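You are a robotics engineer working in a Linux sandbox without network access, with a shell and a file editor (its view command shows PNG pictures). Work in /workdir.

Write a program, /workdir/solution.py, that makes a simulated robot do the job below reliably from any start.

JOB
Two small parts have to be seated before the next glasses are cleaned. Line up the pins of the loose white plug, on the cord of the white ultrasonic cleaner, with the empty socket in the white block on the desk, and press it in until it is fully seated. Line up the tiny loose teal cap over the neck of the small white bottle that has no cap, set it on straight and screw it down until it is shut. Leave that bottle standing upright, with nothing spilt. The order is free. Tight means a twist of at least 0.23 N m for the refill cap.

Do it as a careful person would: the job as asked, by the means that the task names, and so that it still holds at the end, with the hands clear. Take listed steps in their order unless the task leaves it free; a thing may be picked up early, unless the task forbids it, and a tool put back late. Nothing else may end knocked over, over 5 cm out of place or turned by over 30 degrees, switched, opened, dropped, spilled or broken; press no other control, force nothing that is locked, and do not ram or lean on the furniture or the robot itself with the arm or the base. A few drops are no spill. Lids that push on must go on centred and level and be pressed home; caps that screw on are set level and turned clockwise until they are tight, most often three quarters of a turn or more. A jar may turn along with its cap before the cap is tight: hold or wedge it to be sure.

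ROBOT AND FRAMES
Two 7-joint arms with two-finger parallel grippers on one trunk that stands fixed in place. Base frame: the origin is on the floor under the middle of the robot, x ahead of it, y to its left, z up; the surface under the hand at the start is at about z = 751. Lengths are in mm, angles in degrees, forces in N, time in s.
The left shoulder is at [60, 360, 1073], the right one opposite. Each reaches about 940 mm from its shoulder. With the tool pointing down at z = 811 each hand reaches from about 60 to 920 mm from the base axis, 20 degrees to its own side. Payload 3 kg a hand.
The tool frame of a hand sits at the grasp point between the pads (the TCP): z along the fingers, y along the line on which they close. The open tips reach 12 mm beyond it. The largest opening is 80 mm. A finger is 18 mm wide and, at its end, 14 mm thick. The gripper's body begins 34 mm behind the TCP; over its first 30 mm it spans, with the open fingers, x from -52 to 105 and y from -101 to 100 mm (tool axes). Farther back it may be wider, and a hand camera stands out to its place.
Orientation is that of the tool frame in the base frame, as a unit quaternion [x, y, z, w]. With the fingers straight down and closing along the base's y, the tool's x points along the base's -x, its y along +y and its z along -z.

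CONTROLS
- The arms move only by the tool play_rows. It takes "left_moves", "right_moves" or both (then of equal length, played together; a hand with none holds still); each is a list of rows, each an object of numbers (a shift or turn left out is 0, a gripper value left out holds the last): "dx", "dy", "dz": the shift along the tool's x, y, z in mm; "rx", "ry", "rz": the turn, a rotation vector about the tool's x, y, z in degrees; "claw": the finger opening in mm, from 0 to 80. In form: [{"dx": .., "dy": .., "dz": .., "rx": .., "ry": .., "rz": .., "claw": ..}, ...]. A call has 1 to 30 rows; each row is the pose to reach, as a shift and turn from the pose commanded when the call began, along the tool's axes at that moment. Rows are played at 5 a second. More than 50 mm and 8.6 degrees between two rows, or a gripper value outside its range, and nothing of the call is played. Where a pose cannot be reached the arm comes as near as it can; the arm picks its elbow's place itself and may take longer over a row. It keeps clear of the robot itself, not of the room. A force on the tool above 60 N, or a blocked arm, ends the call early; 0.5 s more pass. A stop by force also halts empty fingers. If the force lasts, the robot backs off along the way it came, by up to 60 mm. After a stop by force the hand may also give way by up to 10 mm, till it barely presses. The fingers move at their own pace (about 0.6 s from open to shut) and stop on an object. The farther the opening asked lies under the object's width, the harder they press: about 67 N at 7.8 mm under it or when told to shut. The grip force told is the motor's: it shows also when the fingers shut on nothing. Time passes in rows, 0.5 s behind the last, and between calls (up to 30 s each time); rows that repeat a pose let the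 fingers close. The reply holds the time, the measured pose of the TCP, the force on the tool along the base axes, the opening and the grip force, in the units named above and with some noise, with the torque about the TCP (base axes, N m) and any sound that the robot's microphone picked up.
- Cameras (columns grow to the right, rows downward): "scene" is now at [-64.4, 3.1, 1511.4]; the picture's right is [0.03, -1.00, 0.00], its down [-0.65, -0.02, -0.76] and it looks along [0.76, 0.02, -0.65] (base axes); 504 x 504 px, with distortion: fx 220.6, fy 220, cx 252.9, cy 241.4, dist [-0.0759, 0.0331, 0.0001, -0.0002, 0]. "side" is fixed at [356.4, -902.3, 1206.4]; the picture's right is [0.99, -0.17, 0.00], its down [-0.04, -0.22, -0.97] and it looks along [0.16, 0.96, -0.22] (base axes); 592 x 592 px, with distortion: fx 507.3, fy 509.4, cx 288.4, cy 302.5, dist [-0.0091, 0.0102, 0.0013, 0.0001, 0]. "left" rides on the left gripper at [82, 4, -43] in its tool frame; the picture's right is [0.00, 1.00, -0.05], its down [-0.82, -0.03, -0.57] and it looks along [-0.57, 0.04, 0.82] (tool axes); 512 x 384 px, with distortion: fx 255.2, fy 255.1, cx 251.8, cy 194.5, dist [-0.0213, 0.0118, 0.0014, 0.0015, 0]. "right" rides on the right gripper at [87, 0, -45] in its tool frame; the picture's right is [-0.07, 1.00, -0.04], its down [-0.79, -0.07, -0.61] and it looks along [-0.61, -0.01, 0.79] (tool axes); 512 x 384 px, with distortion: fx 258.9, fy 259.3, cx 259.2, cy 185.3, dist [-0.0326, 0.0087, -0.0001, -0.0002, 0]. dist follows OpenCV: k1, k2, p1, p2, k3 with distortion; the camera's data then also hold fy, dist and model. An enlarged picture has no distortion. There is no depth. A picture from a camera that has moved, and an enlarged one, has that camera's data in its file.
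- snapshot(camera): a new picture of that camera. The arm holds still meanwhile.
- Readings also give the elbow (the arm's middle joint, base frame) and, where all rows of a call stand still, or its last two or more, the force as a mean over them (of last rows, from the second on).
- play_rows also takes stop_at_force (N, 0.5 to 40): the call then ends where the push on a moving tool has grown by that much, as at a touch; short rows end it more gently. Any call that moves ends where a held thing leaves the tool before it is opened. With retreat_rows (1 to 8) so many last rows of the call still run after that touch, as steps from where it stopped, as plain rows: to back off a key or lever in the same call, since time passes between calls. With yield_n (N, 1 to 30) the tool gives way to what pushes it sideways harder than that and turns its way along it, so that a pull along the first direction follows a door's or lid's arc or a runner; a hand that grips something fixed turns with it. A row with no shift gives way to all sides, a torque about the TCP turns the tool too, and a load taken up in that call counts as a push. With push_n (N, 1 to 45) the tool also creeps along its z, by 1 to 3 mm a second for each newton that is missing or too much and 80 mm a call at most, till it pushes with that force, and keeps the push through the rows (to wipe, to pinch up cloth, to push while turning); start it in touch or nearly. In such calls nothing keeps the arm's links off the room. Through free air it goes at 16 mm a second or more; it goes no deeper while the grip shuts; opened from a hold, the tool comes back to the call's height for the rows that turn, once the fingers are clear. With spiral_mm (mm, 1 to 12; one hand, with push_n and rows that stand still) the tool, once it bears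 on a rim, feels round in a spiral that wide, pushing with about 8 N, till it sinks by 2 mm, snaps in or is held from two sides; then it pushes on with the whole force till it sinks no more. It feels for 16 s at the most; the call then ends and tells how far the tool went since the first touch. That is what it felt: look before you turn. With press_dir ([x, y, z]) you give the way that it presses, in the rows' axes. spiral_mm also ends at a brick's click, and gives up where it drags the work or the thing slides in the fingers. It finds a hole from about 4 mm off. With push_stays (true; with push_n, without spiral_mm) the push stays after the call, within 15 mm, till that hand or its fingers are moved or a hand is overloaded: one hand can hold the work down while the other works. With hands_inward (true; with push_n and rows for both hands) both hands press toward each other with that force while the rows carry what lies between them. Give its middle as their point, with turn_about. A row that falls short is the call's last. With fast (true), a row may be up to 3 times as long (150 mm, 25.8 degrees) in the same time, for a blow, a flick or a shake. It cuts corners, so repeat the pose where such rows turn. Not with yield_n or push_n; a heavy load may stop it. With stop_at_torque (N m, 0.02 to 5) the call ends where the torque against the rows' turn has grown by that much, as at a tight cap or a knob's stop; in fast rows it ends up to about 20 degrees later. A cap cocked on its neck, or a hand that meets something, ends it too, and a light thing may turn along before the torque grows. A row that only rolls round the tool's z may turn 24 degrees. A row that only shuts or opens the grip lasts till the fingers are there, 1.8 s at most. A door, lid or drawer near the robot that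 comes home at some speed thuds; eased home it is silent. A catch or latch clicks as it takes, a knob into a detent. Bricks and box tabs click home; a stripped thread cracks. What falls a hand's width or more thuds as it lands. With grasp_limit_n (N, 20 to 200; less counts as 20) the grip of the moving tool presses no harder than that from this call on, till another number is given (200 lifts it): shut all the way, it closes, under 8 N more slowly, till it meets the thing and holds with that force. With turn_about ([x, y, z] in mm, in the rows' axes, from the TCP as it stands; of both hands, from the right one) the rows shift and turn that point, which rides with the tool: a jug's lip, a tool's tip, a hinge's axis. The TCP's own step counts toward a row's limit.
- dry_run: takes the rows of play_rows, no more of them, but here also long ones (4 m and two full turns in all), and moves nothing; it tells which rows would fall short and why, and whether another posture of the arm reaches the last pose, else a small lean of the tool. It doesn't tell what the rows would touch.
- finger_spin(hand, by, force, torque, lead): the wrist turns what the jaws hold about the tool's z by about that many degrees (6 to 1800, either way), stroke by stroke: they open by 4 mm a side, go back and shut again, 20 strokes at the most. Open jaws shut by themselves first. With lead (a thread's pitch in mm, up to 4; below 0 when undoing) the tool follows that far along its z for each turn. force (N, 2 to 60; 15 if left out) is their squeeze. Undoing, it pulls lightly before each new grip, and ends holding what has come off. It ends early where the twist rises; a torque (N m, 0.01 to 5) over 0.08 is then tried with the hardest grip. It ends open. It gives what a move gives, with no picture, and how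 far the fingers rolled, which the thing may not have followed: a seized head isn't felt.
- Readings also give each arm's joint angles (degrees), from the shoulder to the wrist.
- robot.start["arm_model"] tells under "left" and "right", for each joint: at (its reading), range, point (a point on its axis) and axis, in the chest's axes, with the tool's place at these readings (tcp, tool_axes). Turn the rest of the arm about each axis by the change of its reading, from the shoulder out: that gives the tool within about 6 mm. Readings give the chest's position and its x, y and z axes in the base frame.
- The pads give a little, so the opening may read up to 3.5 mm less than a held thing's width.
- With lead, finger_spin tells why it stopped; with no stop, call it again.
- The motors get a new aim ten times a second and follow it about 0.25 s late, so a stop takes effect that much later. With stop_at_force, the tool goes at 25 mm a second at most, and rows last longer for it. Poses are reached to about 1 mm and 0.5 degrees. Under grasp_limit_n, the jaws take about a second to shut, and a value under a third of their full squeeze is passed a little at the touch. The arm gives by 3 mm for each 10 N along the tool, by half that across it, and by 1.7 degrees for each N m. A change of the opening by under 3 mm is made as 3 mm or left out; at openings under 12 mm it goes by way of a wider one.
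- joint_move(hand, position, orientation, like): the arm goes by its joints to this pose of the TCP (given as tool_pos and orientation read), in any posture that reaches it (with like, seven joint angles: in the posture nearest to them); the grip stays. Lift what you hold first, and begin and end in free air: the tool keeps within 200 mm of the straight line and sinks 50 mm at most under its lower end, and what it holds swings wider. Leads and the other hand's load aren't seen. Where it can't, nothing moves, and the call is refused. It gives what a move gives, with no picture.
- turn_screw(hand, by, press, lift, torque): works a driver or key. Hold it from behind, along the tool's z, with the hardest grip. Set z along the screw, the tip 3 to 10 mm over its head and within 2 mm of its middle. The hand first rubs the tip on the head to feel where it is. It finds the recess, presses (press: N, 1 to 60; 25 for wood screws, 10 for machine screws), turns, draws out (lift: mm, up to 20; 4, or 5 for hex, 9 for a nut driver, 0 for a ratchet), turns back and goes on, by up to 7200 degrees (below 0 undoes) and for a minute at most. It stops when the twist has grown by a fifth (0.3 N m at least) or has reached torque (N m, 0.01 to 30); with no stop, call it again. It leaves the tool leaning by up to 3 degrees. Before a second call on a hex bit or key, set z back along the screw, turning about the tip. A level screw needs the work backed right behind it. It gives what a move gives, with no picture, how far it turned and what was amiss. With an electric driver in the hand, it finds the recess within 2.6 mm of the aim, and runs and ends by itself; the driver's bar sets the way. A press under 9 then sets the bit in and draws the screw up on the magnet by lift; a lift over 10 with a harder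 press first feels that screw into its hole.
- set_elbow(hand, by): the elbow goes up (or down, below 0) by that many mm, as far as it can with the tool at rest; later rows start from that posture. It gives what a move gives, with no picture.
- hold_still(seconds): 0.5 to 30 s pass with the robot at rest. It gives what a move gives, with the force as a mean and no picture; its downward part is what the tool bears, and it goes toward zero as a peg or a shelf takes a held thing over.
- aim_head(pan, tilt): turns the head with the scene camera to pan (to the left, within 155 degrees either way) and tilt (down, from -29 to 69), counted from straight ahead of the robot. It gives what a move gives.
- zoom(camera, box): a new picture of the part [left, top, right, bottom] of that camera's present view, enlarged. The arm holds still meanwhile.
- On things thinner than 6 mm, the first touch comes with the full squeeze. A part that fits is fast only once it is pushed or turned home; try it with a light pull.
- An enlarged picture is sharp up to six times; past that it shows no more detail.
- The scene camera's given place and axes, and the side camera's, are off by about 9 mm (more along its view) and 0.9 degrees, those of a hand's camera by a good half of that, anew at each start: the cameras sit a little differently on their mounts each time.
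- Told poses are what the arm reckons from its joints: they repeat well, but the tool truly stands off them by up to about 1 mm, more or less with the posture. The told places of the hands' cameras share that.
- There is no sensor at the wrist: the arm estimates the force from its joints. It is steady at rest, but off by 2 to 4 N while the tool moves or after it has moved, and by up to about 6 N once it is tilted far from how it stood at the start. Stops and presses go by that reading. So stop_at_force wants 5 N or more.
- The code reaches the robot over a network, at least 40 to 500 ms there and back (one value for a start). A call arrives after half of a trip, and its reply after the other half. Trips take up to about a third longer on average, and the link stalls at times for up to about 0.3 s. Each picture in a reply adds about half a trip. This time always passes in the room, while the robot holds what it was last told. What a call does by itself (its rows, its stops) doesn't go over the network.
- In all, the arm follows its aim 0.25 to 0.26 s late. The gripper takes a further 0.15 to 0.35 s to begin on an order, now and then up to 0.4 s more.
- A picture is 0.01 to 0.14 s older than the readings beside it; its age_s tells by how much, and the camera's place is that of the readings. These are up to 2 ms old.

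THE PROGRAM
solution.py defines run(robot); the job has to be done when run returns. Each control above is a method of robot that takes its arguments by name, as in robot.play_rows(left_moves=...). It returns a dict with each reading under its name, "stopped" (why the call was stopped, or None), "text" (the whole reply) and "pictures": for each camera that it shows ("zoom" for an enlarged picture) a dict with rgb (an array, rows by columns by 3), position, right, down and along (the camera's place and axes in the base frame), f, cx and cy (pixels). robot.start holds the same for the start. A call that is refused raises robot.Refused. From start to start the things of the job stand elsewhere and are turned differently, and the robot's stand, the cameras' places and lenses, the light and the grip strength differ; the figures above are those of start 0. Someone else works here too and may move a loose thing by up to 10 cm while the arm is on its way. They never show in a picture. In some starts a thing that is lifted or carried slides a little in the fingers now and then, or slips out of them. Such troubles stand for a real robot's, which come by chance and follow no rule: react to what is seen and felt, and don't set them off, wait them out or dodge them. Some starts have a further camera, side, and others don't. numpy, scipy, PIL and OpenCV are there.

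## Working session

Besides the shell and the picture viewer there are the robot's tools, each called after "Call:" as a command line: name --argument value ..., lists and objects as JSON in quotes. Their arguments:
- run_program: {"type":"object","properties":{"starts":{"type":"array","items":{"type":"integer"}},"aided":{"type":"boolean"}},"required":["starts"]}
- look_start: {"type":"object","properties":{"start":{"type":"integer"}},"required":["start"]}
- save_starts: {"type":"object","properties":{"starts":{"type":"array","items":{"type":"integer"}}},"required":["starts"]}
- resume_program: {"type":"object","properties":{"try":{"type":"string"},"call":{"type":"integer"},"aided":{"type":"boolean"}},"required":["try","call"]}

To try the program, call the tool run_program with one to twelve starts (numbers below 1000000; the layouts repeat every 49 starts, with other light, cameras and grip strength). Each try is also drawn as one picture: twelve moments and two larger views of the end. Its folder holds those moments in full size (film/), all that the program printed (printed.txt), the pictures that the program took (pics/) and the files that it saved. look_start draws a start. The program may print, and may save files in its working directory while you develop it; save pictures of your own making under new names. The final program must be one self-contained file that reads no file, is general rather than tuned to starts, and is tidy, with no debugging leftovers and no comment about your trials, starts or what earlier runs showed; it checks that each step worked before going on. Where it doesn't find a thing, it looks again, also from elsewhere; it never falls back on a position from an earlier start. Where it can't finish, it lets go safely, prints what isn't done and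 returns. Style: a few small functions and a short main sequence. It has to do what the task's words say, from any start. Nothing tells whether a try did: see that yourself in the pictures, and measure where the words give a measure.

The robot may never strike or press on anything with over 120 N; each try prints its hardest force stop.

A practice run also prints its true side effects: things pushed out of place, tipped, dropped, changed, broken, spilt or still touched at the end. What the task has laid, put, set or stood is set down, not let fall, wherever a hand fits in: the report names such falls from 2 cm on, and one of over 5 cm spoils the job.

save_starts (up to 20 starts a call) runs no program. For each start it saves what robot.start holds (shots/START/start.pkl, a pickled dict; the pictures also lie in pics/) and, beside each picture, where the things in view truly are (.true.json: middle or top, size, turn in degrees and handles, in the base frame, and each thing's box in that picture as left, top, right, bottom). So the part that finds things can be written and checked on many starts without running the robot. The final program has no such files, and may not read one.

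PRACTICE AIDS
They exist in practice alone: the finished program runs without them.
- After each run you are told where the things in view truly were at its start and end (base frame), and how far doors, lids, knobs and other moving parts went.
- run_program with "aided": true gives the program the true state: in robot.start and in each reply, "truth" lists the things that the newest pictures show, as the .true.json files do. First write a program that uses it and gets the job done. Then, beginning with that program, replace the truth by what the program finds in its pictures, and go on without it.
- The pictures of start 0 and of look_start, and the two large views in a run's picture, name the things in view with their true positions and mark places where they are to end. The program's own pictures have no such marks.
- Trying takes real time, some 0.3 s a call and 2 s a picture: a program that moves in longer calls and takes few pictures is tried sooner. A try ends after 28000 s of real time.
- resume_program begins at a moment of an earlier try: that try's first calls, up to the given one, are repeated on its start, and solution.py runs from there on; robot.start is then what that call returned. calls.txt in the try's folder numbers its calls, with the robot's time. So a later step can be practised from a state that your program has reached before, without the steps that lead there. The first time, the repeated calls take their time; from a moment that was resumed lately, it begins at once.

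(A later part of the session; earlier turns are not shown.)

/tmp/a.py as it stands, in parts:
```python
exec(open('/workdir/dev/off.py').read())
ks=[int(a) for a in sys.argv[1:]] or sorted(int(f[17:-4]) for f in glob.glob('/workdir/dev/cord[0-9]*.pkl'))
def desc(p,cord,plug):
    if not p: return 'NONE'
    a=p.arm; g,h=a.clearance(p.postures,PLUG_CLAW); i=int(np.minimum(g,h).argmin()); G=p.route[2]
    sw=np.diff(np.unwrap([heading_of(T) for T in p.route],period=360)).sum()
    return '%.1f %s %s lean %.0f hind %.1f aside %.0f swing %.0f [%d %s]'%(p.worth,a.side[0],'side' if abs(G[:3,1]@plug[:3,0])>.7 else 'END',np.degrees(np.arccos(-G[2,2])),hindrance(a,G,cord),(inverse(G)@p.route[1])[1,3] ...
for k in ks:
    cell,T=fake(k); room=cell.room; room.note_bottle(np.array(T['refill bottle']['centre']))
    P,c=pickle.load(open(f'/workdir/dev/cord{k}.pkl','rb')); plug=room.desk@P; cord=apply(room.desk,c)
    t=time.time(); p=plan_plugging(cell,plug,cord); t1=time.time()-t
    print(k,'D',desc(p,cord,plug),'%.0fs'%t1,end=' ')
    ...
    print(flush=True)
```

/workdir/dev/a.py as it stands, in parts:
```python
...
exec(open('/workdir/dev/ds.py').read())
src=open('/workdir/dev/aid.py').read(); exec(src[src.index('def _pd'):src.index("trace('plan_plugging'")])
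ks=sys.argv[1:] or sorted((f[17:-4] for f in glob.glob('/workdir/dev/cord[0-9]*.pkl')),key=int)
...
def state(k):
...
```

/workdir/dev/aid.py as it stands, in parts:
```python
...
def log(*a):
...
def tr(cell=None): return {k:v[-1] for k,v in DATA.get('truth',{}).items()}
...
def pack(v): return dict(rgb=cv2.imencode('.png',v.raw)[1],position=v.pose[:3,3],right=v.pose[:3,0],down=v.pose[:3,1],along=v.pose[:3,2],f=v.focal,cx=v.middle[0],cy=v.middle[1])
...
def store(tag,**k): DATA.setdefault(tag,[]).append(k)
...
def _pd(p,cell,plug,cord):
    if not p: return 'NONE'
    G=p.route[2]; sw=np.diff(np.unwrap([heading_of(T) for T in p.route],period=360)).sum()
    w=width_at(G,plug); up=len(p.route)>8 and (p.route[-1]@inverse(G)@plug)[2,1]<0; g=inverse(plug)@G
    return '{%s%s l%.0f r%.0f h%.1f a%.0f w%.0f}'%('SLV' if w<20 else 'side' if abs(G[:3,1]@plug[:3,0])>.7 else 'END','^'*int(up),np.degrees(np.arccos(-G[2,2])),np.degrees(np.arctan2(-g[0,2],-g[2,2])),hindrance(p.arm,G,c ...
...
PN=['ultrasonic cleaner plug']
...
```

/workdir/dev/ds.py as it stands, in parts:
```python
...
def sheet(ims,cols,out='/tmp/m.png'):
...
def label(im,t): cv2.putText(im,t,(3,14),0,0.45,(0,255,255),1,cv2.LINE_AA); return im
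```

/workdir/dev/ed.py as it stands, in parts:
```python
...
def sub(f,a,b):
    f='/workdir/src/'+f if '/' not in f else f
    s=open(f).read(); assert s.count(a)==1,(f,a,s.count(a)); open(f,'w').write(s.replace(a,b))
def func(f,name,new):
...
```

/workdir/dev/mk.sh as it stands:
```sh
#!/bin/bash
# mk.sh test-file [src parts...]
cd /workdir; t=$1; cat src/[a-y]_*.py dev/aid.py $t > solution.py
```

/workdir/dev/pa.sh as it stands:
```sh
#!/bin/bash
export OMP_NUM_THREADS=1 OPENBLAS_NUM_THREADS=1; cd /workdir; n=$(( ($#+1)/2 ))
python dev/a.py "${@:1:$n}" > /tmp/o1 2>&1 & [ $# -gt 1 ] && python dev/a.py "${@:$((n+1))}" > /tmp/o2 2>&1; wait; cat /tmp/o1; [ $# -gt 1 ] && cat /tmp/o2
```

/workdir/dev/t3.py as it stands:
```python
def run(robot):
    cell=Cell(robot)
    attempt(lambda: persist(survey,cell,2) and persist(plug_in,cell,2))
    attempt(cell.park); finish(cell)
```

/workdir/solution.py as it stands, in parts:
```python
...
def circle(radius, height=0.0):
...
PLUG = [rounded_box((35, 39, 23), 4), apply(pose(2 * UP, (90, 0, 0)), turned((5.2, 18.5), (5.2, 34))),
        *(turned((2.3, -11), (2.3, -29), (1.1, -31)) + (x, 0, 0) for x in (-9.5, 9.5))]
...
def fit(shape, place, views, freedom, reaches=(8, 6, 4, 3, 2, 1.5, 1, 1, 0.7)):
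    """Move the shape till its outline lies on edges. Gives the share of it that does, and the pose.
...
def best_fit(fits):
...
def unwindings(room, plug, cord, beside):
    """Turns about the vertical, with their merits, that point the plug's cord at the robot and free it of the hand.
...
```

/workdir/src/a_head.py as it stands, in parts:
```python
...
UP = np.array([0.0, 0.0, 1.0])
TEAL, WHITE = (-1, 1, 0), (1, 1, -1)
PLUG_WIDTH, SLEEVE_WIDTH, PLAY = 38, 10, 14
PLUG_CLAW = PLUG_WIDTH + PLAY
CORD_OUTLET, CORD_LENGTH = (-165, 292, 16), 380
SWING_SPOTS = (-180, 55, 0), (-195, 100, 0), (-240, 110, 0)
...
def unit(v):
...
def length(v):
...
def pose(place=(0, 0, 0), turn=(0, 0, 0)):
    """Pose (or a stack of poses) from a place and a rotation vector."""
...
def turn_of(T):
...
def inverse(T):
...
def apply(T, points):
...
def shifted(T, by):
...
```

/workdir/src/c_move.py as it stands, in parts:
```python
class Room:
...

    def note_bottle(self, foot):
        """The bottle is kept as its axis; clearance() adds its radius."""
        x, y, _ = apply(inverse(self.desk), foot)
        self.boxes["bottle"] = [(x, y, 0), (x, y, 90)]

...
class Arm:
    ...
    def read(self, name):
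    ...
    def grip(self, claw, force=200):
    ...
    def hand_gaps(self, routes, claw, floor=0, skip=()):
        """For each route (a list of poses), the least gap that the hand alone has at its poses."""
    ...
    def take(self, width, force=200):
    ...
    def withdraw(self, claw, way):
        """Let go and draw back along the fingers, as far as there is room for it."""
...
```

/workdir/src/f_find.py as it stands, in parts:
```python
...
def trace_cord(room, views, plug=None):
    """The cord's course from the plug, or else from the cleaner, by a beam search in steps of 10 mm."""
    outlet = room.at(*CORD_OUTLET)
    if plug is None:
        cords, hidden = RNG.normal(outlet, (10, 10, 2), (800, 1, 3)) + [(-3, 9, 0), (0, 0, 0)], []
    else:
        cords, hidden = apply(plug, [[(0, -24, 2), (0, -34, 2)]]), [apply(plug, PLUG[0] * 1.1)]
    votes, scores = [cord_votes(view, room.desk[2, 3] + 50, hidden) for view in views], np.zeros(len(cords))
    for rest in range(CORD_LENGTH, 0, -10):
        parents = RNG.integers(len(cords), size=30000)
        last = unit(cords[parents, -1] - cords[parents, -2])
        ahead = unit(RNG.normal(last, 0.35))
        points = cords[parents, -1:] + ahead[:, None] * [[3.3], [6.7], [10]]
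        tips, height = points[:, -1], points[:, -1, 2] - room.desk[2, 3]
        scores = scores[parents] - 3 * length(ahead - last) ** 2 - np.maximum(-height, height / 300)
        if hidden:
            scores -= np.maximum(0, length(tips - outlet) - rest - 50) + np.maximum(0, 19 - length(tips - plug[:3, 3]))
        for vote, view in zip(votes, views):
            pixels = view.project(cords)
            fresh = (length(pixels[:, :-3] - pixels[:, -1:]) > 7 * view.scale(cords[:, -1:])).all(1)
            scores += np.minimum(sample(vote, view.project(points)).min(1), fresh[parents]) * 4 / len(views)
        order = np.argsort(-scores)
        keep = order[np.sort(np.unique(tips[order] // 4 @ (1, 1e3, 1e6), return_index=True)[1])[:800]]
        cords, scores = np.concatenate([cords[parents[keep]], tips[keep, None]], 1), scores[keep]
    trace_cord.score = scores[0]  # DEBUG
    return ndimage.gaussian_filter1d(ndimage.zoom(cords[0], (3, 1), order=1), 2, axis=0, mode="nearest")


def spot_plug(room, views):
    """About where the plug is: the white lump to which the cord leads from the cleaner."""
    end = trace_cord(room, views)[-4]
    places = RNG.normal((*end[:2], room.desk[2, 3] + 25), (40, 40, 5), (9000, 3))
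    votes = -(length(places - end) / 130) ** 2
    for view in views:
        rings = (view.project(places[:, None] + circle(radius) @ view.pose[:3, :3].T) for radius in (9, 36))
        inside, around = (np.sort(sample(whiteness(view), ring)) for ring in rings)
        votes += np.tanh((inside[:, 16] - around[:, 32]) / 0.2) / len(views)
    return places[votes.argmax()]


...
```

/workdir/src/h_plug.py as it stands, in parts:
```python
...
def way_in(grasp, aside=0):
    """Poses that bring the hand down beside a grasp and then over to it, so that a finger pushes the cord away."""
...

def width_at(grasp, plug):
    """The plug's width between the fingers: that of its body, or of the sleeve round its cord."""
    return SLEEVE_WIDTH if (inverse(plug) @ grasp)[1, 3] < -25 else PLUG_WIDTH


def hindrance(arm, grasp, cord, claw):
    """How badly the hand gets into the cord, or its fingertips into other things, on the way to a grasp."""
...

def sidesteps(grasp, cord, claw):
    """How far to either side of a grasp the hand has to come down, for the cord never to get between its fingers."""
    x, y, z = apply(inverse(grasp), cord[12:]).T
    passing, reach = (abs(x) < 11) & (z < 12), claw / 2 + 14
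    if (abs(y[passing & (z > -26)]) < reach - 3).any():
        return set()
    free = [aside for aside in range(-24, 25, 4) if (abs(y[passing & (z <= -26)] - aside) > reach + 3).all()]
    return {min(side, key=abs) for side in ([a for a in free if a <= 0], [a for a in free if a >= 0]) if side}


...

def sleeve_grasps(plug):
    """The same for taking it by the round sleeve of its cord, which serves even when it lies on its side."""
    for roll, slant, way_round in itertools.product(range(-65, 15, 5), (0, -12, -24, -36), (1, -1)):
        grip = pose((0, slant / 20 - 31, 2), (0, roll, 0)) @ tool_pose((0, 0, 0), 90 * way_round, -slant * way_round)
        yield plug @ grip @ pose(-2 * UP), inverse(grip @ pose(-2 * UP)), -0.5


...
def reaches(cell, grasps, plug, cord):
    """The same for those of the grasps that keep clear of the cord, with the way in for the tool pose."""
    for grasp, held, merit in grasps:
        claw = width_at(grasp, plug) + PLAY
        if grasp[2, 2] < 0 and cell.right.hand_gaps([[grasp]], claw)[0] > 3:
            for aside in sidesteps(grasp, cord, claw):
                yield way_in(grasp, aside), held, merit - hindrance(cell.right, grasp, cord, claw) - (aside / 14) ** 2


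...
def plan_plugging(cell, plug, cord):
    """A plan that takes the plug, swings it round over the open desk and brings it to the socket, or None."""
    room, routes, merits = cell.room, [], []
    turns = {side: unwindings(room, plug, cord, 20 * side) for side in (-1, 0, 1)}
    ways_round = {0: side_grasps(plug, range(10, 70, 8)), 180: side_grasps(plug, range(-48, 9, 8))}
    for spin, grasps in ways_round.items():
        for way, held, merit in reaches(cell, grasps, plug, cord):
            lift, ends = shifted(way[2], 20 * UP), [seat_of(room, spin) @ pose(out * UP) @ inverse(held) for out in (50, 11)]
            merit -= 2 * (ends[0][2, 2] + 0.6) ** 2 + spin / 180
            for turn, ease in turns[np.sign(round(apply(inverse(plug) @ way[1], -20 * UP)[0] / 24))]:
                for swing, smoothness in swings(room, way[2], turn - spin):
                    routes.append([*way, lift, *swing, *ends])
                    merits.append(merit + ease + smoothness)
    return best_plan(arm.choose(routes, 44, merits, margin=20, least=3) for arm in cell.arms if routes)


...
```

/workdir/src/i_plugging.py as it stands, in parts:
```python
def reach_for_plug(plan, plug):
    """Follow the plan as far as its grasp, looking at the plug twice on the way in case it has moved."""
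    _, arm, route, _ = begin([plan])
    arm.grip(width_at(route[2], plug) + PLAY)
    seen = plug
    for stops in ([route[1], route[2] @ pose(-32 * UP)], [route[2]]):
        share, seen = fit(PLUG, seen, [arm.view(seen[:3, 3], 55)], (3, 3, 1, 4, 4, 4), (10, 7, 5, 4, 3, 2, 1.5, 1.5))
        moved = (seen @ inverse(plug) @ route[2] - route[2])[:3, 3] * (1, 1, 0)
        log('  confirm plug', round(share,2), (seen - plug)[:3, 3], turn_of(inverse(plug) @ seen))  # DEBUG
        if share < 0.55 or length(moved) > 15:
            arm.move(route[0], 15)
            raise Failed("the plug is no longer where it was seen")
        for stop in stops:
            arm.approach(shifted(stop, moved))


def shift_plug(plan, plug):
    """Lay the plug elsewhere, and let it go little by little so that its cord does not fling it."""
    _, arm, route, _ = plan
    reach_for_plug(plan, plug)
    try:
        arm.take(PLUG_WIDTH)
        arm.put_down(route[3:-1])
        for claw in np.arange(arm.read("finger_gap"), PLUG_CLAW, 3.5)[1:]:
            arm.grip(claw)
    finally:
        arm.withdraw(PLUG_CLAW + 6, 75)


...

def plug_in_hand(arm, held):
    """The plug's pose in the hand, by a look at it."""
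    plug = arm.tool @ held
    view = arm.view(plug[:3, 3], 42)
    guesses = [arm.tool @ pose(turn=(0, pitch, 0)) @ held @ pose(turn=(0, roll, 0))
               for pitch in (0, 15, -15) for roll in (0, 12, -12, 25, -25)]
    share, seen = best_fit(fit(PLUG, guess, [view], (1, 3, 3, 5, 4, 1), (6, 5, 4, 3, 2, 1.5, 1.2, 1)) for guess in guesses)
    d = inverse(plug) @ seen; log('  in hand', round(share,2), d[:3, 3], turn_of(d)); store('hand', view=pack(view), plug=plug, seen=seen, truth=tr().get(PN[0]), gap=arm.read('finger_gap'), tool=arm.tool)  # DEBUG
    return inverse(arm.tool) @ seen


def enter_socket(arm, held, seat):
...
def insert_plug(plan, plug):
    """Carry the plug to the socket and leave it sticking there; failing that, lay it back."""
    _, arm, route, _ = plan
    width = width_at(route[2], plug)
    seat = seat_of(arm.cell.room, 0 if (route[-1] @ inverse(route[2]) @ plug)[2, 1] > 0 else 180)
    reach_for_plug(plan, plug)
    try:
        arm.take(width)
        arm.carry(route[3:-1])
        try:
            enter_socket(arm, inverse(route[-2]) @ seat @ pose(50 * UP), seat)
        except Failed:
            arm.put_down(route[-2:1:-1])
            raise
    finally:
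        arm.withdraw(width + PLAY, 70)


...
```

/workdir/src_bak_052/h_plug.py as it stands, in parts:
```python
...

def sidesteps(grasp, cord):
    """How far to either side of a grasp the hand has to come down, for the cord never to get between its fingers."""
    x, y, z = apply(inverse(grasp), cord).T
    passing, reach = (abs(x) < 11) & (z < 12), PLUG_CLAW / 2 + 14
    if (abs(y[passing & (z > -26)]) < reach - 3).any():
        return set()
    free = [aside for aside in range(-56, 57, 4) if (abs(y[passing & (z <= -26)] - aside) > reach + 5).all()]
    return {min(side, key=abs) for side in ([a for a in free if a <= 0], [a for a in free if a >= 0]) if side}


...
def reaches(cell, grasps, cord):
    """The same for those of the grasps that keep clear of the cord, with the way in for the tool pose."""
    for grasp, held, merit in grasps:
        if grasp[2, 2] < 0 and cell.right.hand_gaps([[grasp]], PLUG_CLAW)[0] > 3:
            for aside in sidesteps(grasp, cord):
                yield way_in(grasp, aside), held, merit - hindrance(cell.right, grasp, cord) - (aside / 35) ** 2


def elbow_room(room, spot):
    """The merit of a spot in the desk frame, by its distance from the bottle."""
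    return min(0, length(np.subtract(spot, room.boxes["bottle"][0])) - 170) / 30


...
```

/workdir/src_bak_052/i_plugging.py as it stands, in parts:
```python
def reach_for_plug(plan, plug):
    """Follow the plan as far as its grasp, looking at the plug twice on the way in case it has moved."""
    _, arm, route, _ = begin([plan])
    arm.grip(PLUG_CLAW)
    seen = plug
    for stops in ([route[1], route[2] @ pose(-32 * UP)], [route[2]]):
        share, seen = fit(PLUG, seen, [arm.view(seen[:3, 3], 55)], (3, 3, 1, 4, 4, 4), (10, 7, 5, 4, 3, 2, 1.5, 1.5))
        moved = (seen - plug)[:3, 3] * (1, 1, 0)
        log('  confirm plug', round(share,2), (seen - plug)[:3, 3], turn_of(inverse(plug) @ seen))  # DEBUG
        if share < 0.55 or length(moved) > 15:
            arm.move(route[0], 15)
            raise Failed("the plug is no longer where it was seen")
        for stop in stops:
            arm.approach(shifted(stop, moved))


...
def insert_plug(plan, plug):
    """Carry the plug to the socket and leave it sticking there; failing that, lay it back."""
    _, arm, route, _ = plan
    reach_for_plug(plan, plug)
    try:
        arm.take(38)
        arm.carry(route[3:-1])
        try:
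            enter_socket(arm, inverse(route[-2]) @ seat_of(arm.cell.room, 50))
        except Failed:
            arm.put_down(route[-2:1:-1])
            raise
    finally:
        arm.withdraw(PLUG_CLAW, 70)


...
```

```bash
cd /workdir && cat > /tmp/e.py <<'E'
exec(open('/workdir/dev/ed.py').read())
def drop(f,name):
    f='/workdir/src/'+f; s=open(f).read(); i=s.index('def %s('%name); j=s.index('\n\n\ndef ',i); open(f,'w').write(s[:i]+s[j+3:])
drop('h_plug.py','sleeve_grasps'); drop('h_plug.py','width_at')
sub('a_head.py','''PLUG_WIDTH, SLEEVE_WIDTH, PLAY = 38, 10, 14
PLUG_CLAW = PLUG_WIDTH + PLAY
''','''PLUG_WIDTH, PLUG_CLAW = 38, 52
''')
sub('h_plug.py','''        claw = width_at(grasp, plug) + PLAY
        if grasp[2, 2] < 0 and cell.right.hand_gaps([[grasp]], claw)[0] > 3:
            for aside in sidesteps(grasp, cord, claw):
                yield way_in(grasp, aside), held, merit - hindrance(cell.right, grasp, cord, claw) - (aside / 14) ** 2
''','''        if grasp[2, 2] < 0 and cell.right.hand_gaps([[grasp]], PLUG_CLAW)[0] > 3:
            for aside in sidesteps(grasp, cord):
                yield way_in(grasp, aside), held, merit - hindrance(cell.right, grasp, cord, PLUG_CLAW) - (aside / 14) ** 2


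def shows_pins(arm, held):
    """Whether the hand's camera sees the pins of a plug held like that."""
    return unit(apply(inverse(held), arm.mount[:3, 3]))[2] < 0.5
''')
sub('h_plug.py','def sidesteps(grasp, cord, claw):','def sidesteps(grasp, cord):')
sub('h_plug.py','(z < 12), claw / 2 + 14','(z < 12), PLUG_CLAW / 2 + 14')
sub('h_plug.py','merit -= 2 * (ends[0][2, 2] + 0.6) ** 2 + spin / 180','merit += shows_pins(cell.right, held) / 3 - 2 * (ends[0][2, 2] + 0.6) ** 2 - spin / 180')
sub('i_plugging.py','arm.grip(width_at(route[2], plug) + PLAY)','arm.grip(PLUG_CLAW)')
sub('i_plugging.py','    width = width_at(route[2], plug)\n','')
sub('i_plugging.py','arm.take(width)','arm.take(PLUG_WIDTH)')
sub('i_plugging.py','arm.withdraw(width + PLAY, 70)','arm.withdraw(PLUG_CLAW, 70)')
func('i_plugging.py','plug_in_hand','''
def plug_in_hand(arm, held):
    """The plug's pose in the hand, by a look whether it has tipped or slid. A roll shows only by the pins."""
    view, pins = arm.view((arm.tool @ held)[:3, 3], 42), shows_pins(arm, held)
    guesses = [shifted(arm.tool, -slide * UP) @ pose(turn=(0, tip, 0)) @ held @ pose(turn=(0, roll, 0))
               for slide, tip, roll in itertools.product((0, 10, 20), (0, 15, -15), {0, 14 * pins, -14 * pins})]
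    share, seen = best_fit(fit(PLUG, guess, [view], (0.5, 3, 3, 5, 4 * pins, 1), (6, 5, 4, 3, 2, 1.5, 1.2, 1))
                           for guess in guesses)
    plug = arm.tool @ held; d = inverse(plug) @ seen; log('  in hand', round(share,2), d[:3, 3], turn_of(d)); store('hand', view=pack(view), plug=plug, seen=seen, truth=tr().get(PN[0]), gap=arm.read('finger_gap'), tool=arm.tool)  # DEBUG
    return inverse(arm.tool) @ seen if share > 0.78 else held
''')
sub('c_move.py','''    def note_bottle(self''','''    def at_block(self, points):
        x, y, _ = apply(inverse(self.desk), points).T
        return (x > -5) & (y < 85)

    def note_bottle(self''')
sub('f_find.py','''np.maximum(-height, height / 300)
''','''np.maximum(-height, height / 300)
        scores -= 4 * room.at_block(tips)
''')
sub('f_find.py','votes = -(length(places - end) / 130) ** 2','votes = -(length(places - end) / 130) ** 2 - room.at_block(places)')
sub('/workdir/dev/aid.py','w=width_at(G,plug);','w=38; PLAY=14;')
E
python /tmp/e.py; python dev/sp.py 058_start24; cat > dev/tidy.sh <<'E'
#!/bin/bash
cd /workdir; cat src/[a-y]_*.py | grep -v '# DEBUG' > solution.py; python -m pyflakes solution.py 2>/dev/null; wc -l solution.py
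E
chmod +x dev/tidy.sh; dev/tidy.sh; python -c "import solution"; grep -n "log(\|show(\|store(" solution.py
```

```text
058_start240 0 3 22 110
12 [12.84 17.5  21.62]
1325 solution.py
607:    signal = np.log(view.rgb + 25) @ np.float32(colour)
686:            top, body = np.log(sample(view.rgb, view.project(foot + np.outer((104, 50), UP))[None])[0] + 25) @ TEAL
724:    return np.log(view.rgb + 0.4 * view.rgb.mean()) @ np.float32((0.55, 1, -0.55))
```

Call:
run_program --starts '[291,292]'

```text
start 291: the program ran to its end; ended at 676 s after 499 calls; force stops 0; side effects: none; picture: runs/059_start291/film.png
truly, at the start (base frame, mm): ultrasonic cleaner plug middle [832.0, 49.0, 770.0], turned 67.0 degrees; socket middle [917.0, -78.0, 829.0], turned -86.0 degrees; refill bottle middle [561.0, 285.0, 801.0], turned 112.0 degrees; cleaner start button middle [649.0, 240.0, 833.0], slid to -0.0 (shut 0.0, open 2.0); cleaner lid middle [706.0, 304.0, 842.0], turned to -0.0 degrees (shut 0.0, open 98.0); ultrasonic cleaner middle [695.0, 304.0, 792.0], turned -86.0 degrees; keyboard middle [889.0, 246.0, 1039.0], turned -84.0 degrees; refill cap middle [523.0, 17.0, 757.0], turned -88.0 degrees; refill cap middle [615.0, 608.0, 850.0], turned -102.0 degrees
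truly, at the end (base frame, mm): ultrasonic cleaner plug middle [904.0, -79.0, 829.0], turned -86.0 degrees; socket middle [917.0, -78.0, 829.0], turned -86.0 degrees; refill bottle middle [563.0, 279.0, 801.0], turned 109.0 degrees; measuring jug middle [446.0, 631.0, 822.0], turned -103.0 degrees; refill cap middle [615.0, 608.0, 850.0], turned -102.0 degrees; refill cap middle [563.0, 279.0, 849.0], turned 81.0 degrees
truly, parts that move: cleaner start button slides from 0 (shut) to 2 (open) mm: -0 at the start, -0 to -0 on the way, -0 at the end; cleaner lid turns from 0 (shut) to 98 (open) degrees: -0 at the start, -0 to -0 on the way, -0 at the end; reading glasses left temple turns from 84 (shut) to 0 (open) degrees: 0 at the start, 0 to 0 on the way, 0 at the end; desk lamp switch slides from 0 (shut) to 2 (open) mm: -0 at the start, -0 to -0 on the way, -0 at the end; reading glasses right temple turns from 88 (shut) to 0 (open) degrees: 0 at the start, 0 to 0 on the way, 0 at the end; top pedestal drawer slides from 0 (shut) to 455 (open) mm: 0 at the start, 0 to 0 on the way, 0 at the end; computer power button slides from 0 (shut) to 2 (open) mm: -0 at the start, -0 to -0 on the way, -0 at the end; middle pedestal drawer slides from 0 (shut) to 455 (open) mm: 0 at the start, 0 to 0 on the way, 0 at the end

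start 292: the program ran to its end; ended at 605 s after 337 calls; force stops 0; side effects: none; picture: runs/059_start292/film.png
truly, at the start (base frame, mm): ultrasonic cleaner plug middle [572.0, 16.0, 770.0], turned 93.0 degrees; socket middle [830.0, -181.0, 827.0], turned -94.0 degrees; refill bottle middle [328.0, 5.0, 799.0], turned 136.0 degrees; keyboard middle [849.0, 181.0, 1035.0], turned -99.0 degrees; cleaner lid middle [672.0, 226.0, 840.0], turned to -0.0 degrees (shut 0.0, open 98.0); cleaner start button middle [607.0, 170.0, 831.0], slid to -0.0 (shut 0.0, open 2.0); ultrasonic cleaner middle [661.0, 227.0, 789.0], turned -94.0 degrees; refill cap middle [458.0, -33.0, 754.0], turned -142.0 degrees; ultrasonic cleaner cord middle [659.0, 9.0, 777.0]; refill cap middle [620.0, 521.0, 847.0], turned -131.0 degrees; reading glasses middle [798.0, 117.0, 771.0], turned -86.0 degrees; computer power button middle [983.0, 266.0, 893.0], slid to -0.0 (shut 0.0, open 2.0)
truly, at the end (base frame, mm): ultrasonic cleaner plug middle [817.0, -180.0, 827.0], turned -94.0 degrees; socket middle [830.0, -181.0, 827.0], turned -94.0 degrees; refill bottle middle [330.0, 8.0, 799.0], turned 135.0 degrees; measuring jug middle [452.0, 599.0, 819.0], turned -96.0 degrees; refill cap middle [620.0, 521.0, 847.0], turned -131.0 degrees
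truly, parts that move: cleaner lid turns from 0 (shut) to 98 (open) degrees: -0 at the start, -0 to -0 on the way, -0 at the end; cleaner start button slides from 0 (shut) to 2 (open) mm: -0 at the start, -0 to -0 on the way, -0 at the end; computer power button slides from 0 (shut) to 2 (open) mm: -0 at the start, -0 to -0 on the way, -0 at the end; reading glasses left temple turns from 84 (shut) to 0 (open) degrees: 0 at the start, 0 to 0 on the way, 0 at the end; reading glasses right temple turns from 88 (shut) to 0 (open) degrees: 0 at the start, 0 to 0 on the way, 0 at the end; top pedestal drawer slides from 0 (shut) to 455 (open) mm: 0 at the start, 0 to 0 on the way, 0 at the end; middle pedestal drawer slides from 0 (shut) to 455 (open) mm: 0 at the start, 0 to 0 on the way, 0 at the end
```

```bash
cd /workdir && cat runs/059_start29*/printed.txt; tail -5 runs/059_start292/calls.txt
```

```text
333 598.7 s joint_move
334 600.4 s joint_move
335 602.1 s joint_move
336 603.6 s joint_move
337 605.2 s joint_move
```

View /workdir/runs/059_start292/film.png

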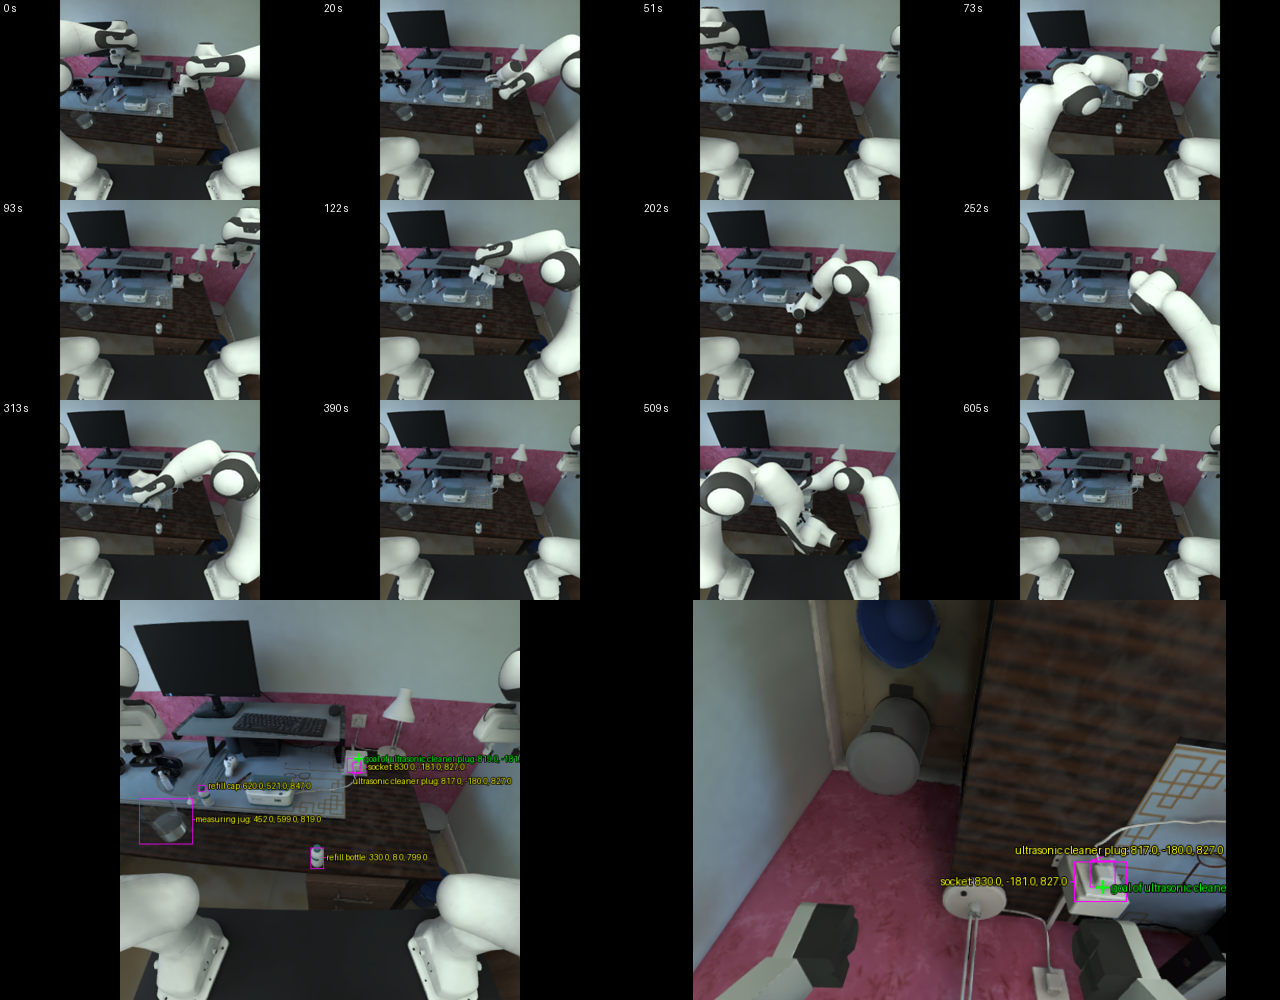

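```bash
cd /workdir && cp solution.py good_059.py; cat > dev/tops.py <<'E'
# tops.py K | RUN:idx ...: large top and side views of plug states
__name__='x'
exec(open('/workdir/dev/a.py').read())
def big(P,c,room):
    im=np.full((400,300,3),40,np.uint8); im[-1]=im[:,-1]=128
    for px,key in ((lambda p:np.c_[(320-p[:,1]),(10-p[:,0])].astype(np.int32),lambda p:p[:,2]),(lambda p:np.c_[(320-p[:,1]),(395-p[:,2])].astype(np.int32),lambda p:-p[:,0])):
        for n in ('cleaner','block','glasses','shelf'): cv2.rectangle(im,*map(tuple,px(np.array(room.boxes[n]))),(90,90,90)) if key(np.array([[0,0,1]]))[0] else 0
        items=[(key(apply(P,part)).mean(),j,part) for j,part in enumerate(PLUG)]+[(key(c)[i],10+i,None) for i in range(len(c))]
        for _,j,part in sorted(items,key=lambda a:a[0]):
            if j<10: cv2.fillConvexPoly(im,cv2.convexHull(px(apply(P,part))),(255,255,255) if j<2 else (200,100,255))
            else: cv2.circle(im,tuple(px(c)[j-10]),3,cv2.applyColorMap(np.uint8([[min(255,max(0,c[j-10,2]*2+30))]]),cv2.COLORMAP_JET)[0,0].tolist(),-1)
    return im
ims=[]
for k in ks:
    cell,plug,cord=state(k); I=inverse(cell.room.desk); P=I@plug
    ims.append(label(big(P,apply(I,cord),cell.room),'%s roll %.0f pitch %.0f t%s'%(k[-6:],np.degrees(np.arctan2(-P[2,0],P[2,2])),np.degrees(np.arcsin(P[2,1])),[int(t) for t,_ in unwindings(cell.room,plug,cord,0)])))
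sheet(ims,min(6,len(ims)))
E
python dev/tops.py 15 17 18 24 32 37 43 0 13 28 36 39; S=1 dev/pa.sh 15 17 18 24 32 37 43 0 13 28 36 39
```

```text
Traceback (most recent call last):
  File "/workdir/dev/a.py", line 17, in <module>
    cell,plug,cord=state(k); room=cell.room
                   ~~~~~^^^
  File "/workdir/dev/a.py", line 14, in state
    P,c=pickle.load(open(f'/workdir/dev/cord{k}.pkl','rb')); return cell,room.desk@P,apply(room.desk,c)
                    ~~~~^^^^^^^^^^^^^^^^^^^^^^^^^^^^^^^^^^
FileNotFoundError: [Errno 2] No such file or directory: '/workdir/dev/cord15.pkl'
43 roll -1 D NONE 0s | S 1.4 r {END l51 r-50 h0.0 a0 w2} [5 floor#10:24] [-223.   99.   44.] 1s
0 roll -1 D -2.8 r {side l60 r24 h2.3 a0 w74} [2 floor#20:11] 12s | S 0.8 l {END l51 r50 h0.0 a0 w-2} [5 floor#2:24] [-184.  157.   44.] 1s
13 roll 2 D -1.2 r {side^ l27 r5 h1.1 a4 w117} [4 shelf#26:20] 8s | S 1.2 r {side l17 r0 h0.9 a0 w-11} [0 shelf end#11:33] [-186.  164.   37.] 2s
28 roll 1 D -0.4 r {side^ l26 r-5 h0.0 a0 w129} [0 shelf end#11:17] 4s | S 1.3 r {side l26 r-5 h0.0 a0 w-23} [0 shelf end#11:17] [-190.  170.   37.] 2s
36 roll 70 D NONE 0s | S 1.0 r {END l20 r-50 h0.0 a0 w26} [0 shelf#26:19] [-192.  156.   44.] 1s
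39 roll -1 D -5.3 r {side^ l5 r1 h3.8 a-0 w-118} [0 shelf#26:13] 6s | S -3.5 r {side l55 r18 h1.6 a0 w-4} [0 lamp#28:5] [-180.  176.   39.] 1sTraceback (most recent call last):
  File "/workdir/dev/tops.py", line 15, in <module>
    cell,plug,cord=state(k); I=inverse(cell.room.desk); P=I@plug
                   ~~~~~^^^
  File "<string>", line 14, in state
FileNotFoundError: [Errno 2] No such file or directory: '/workdir/dev/cord15.pkl'
```

View /tmp/m.png

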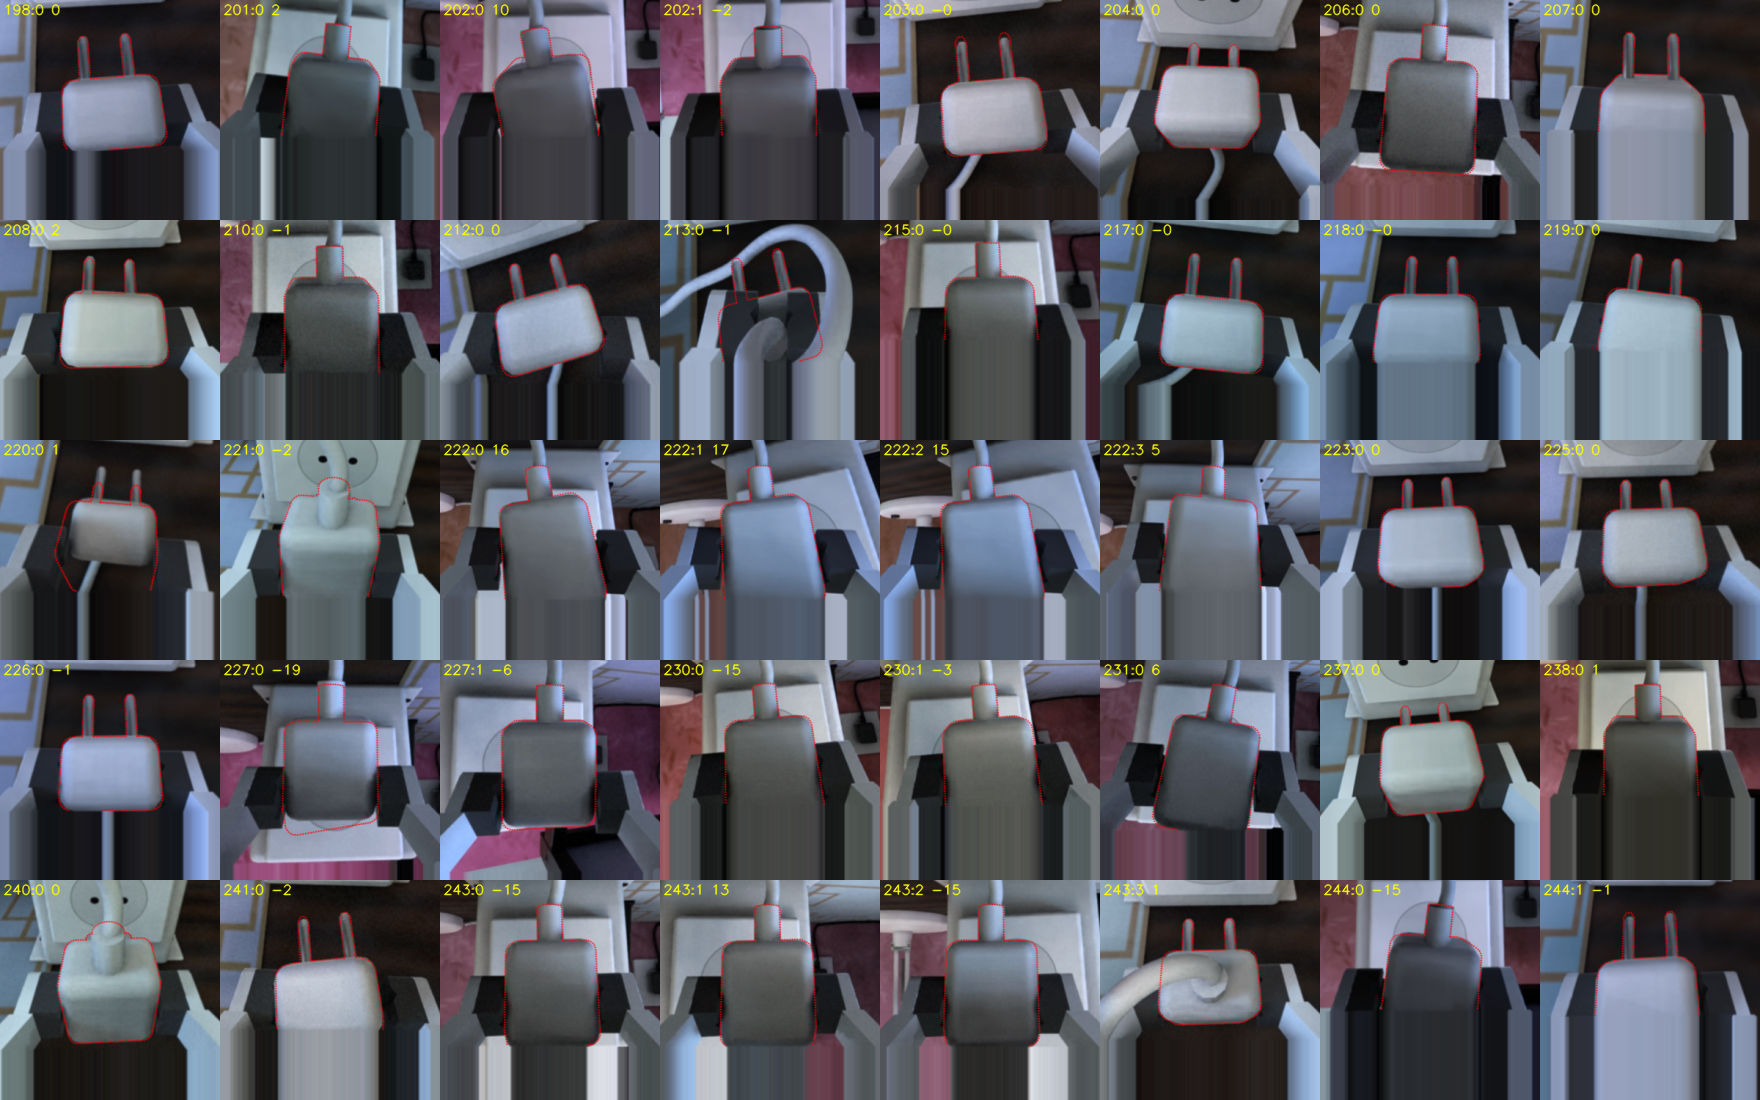

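```bash
cd /workdir && dev/mk.sh dev/t3.py
```

```text
(no output)
```

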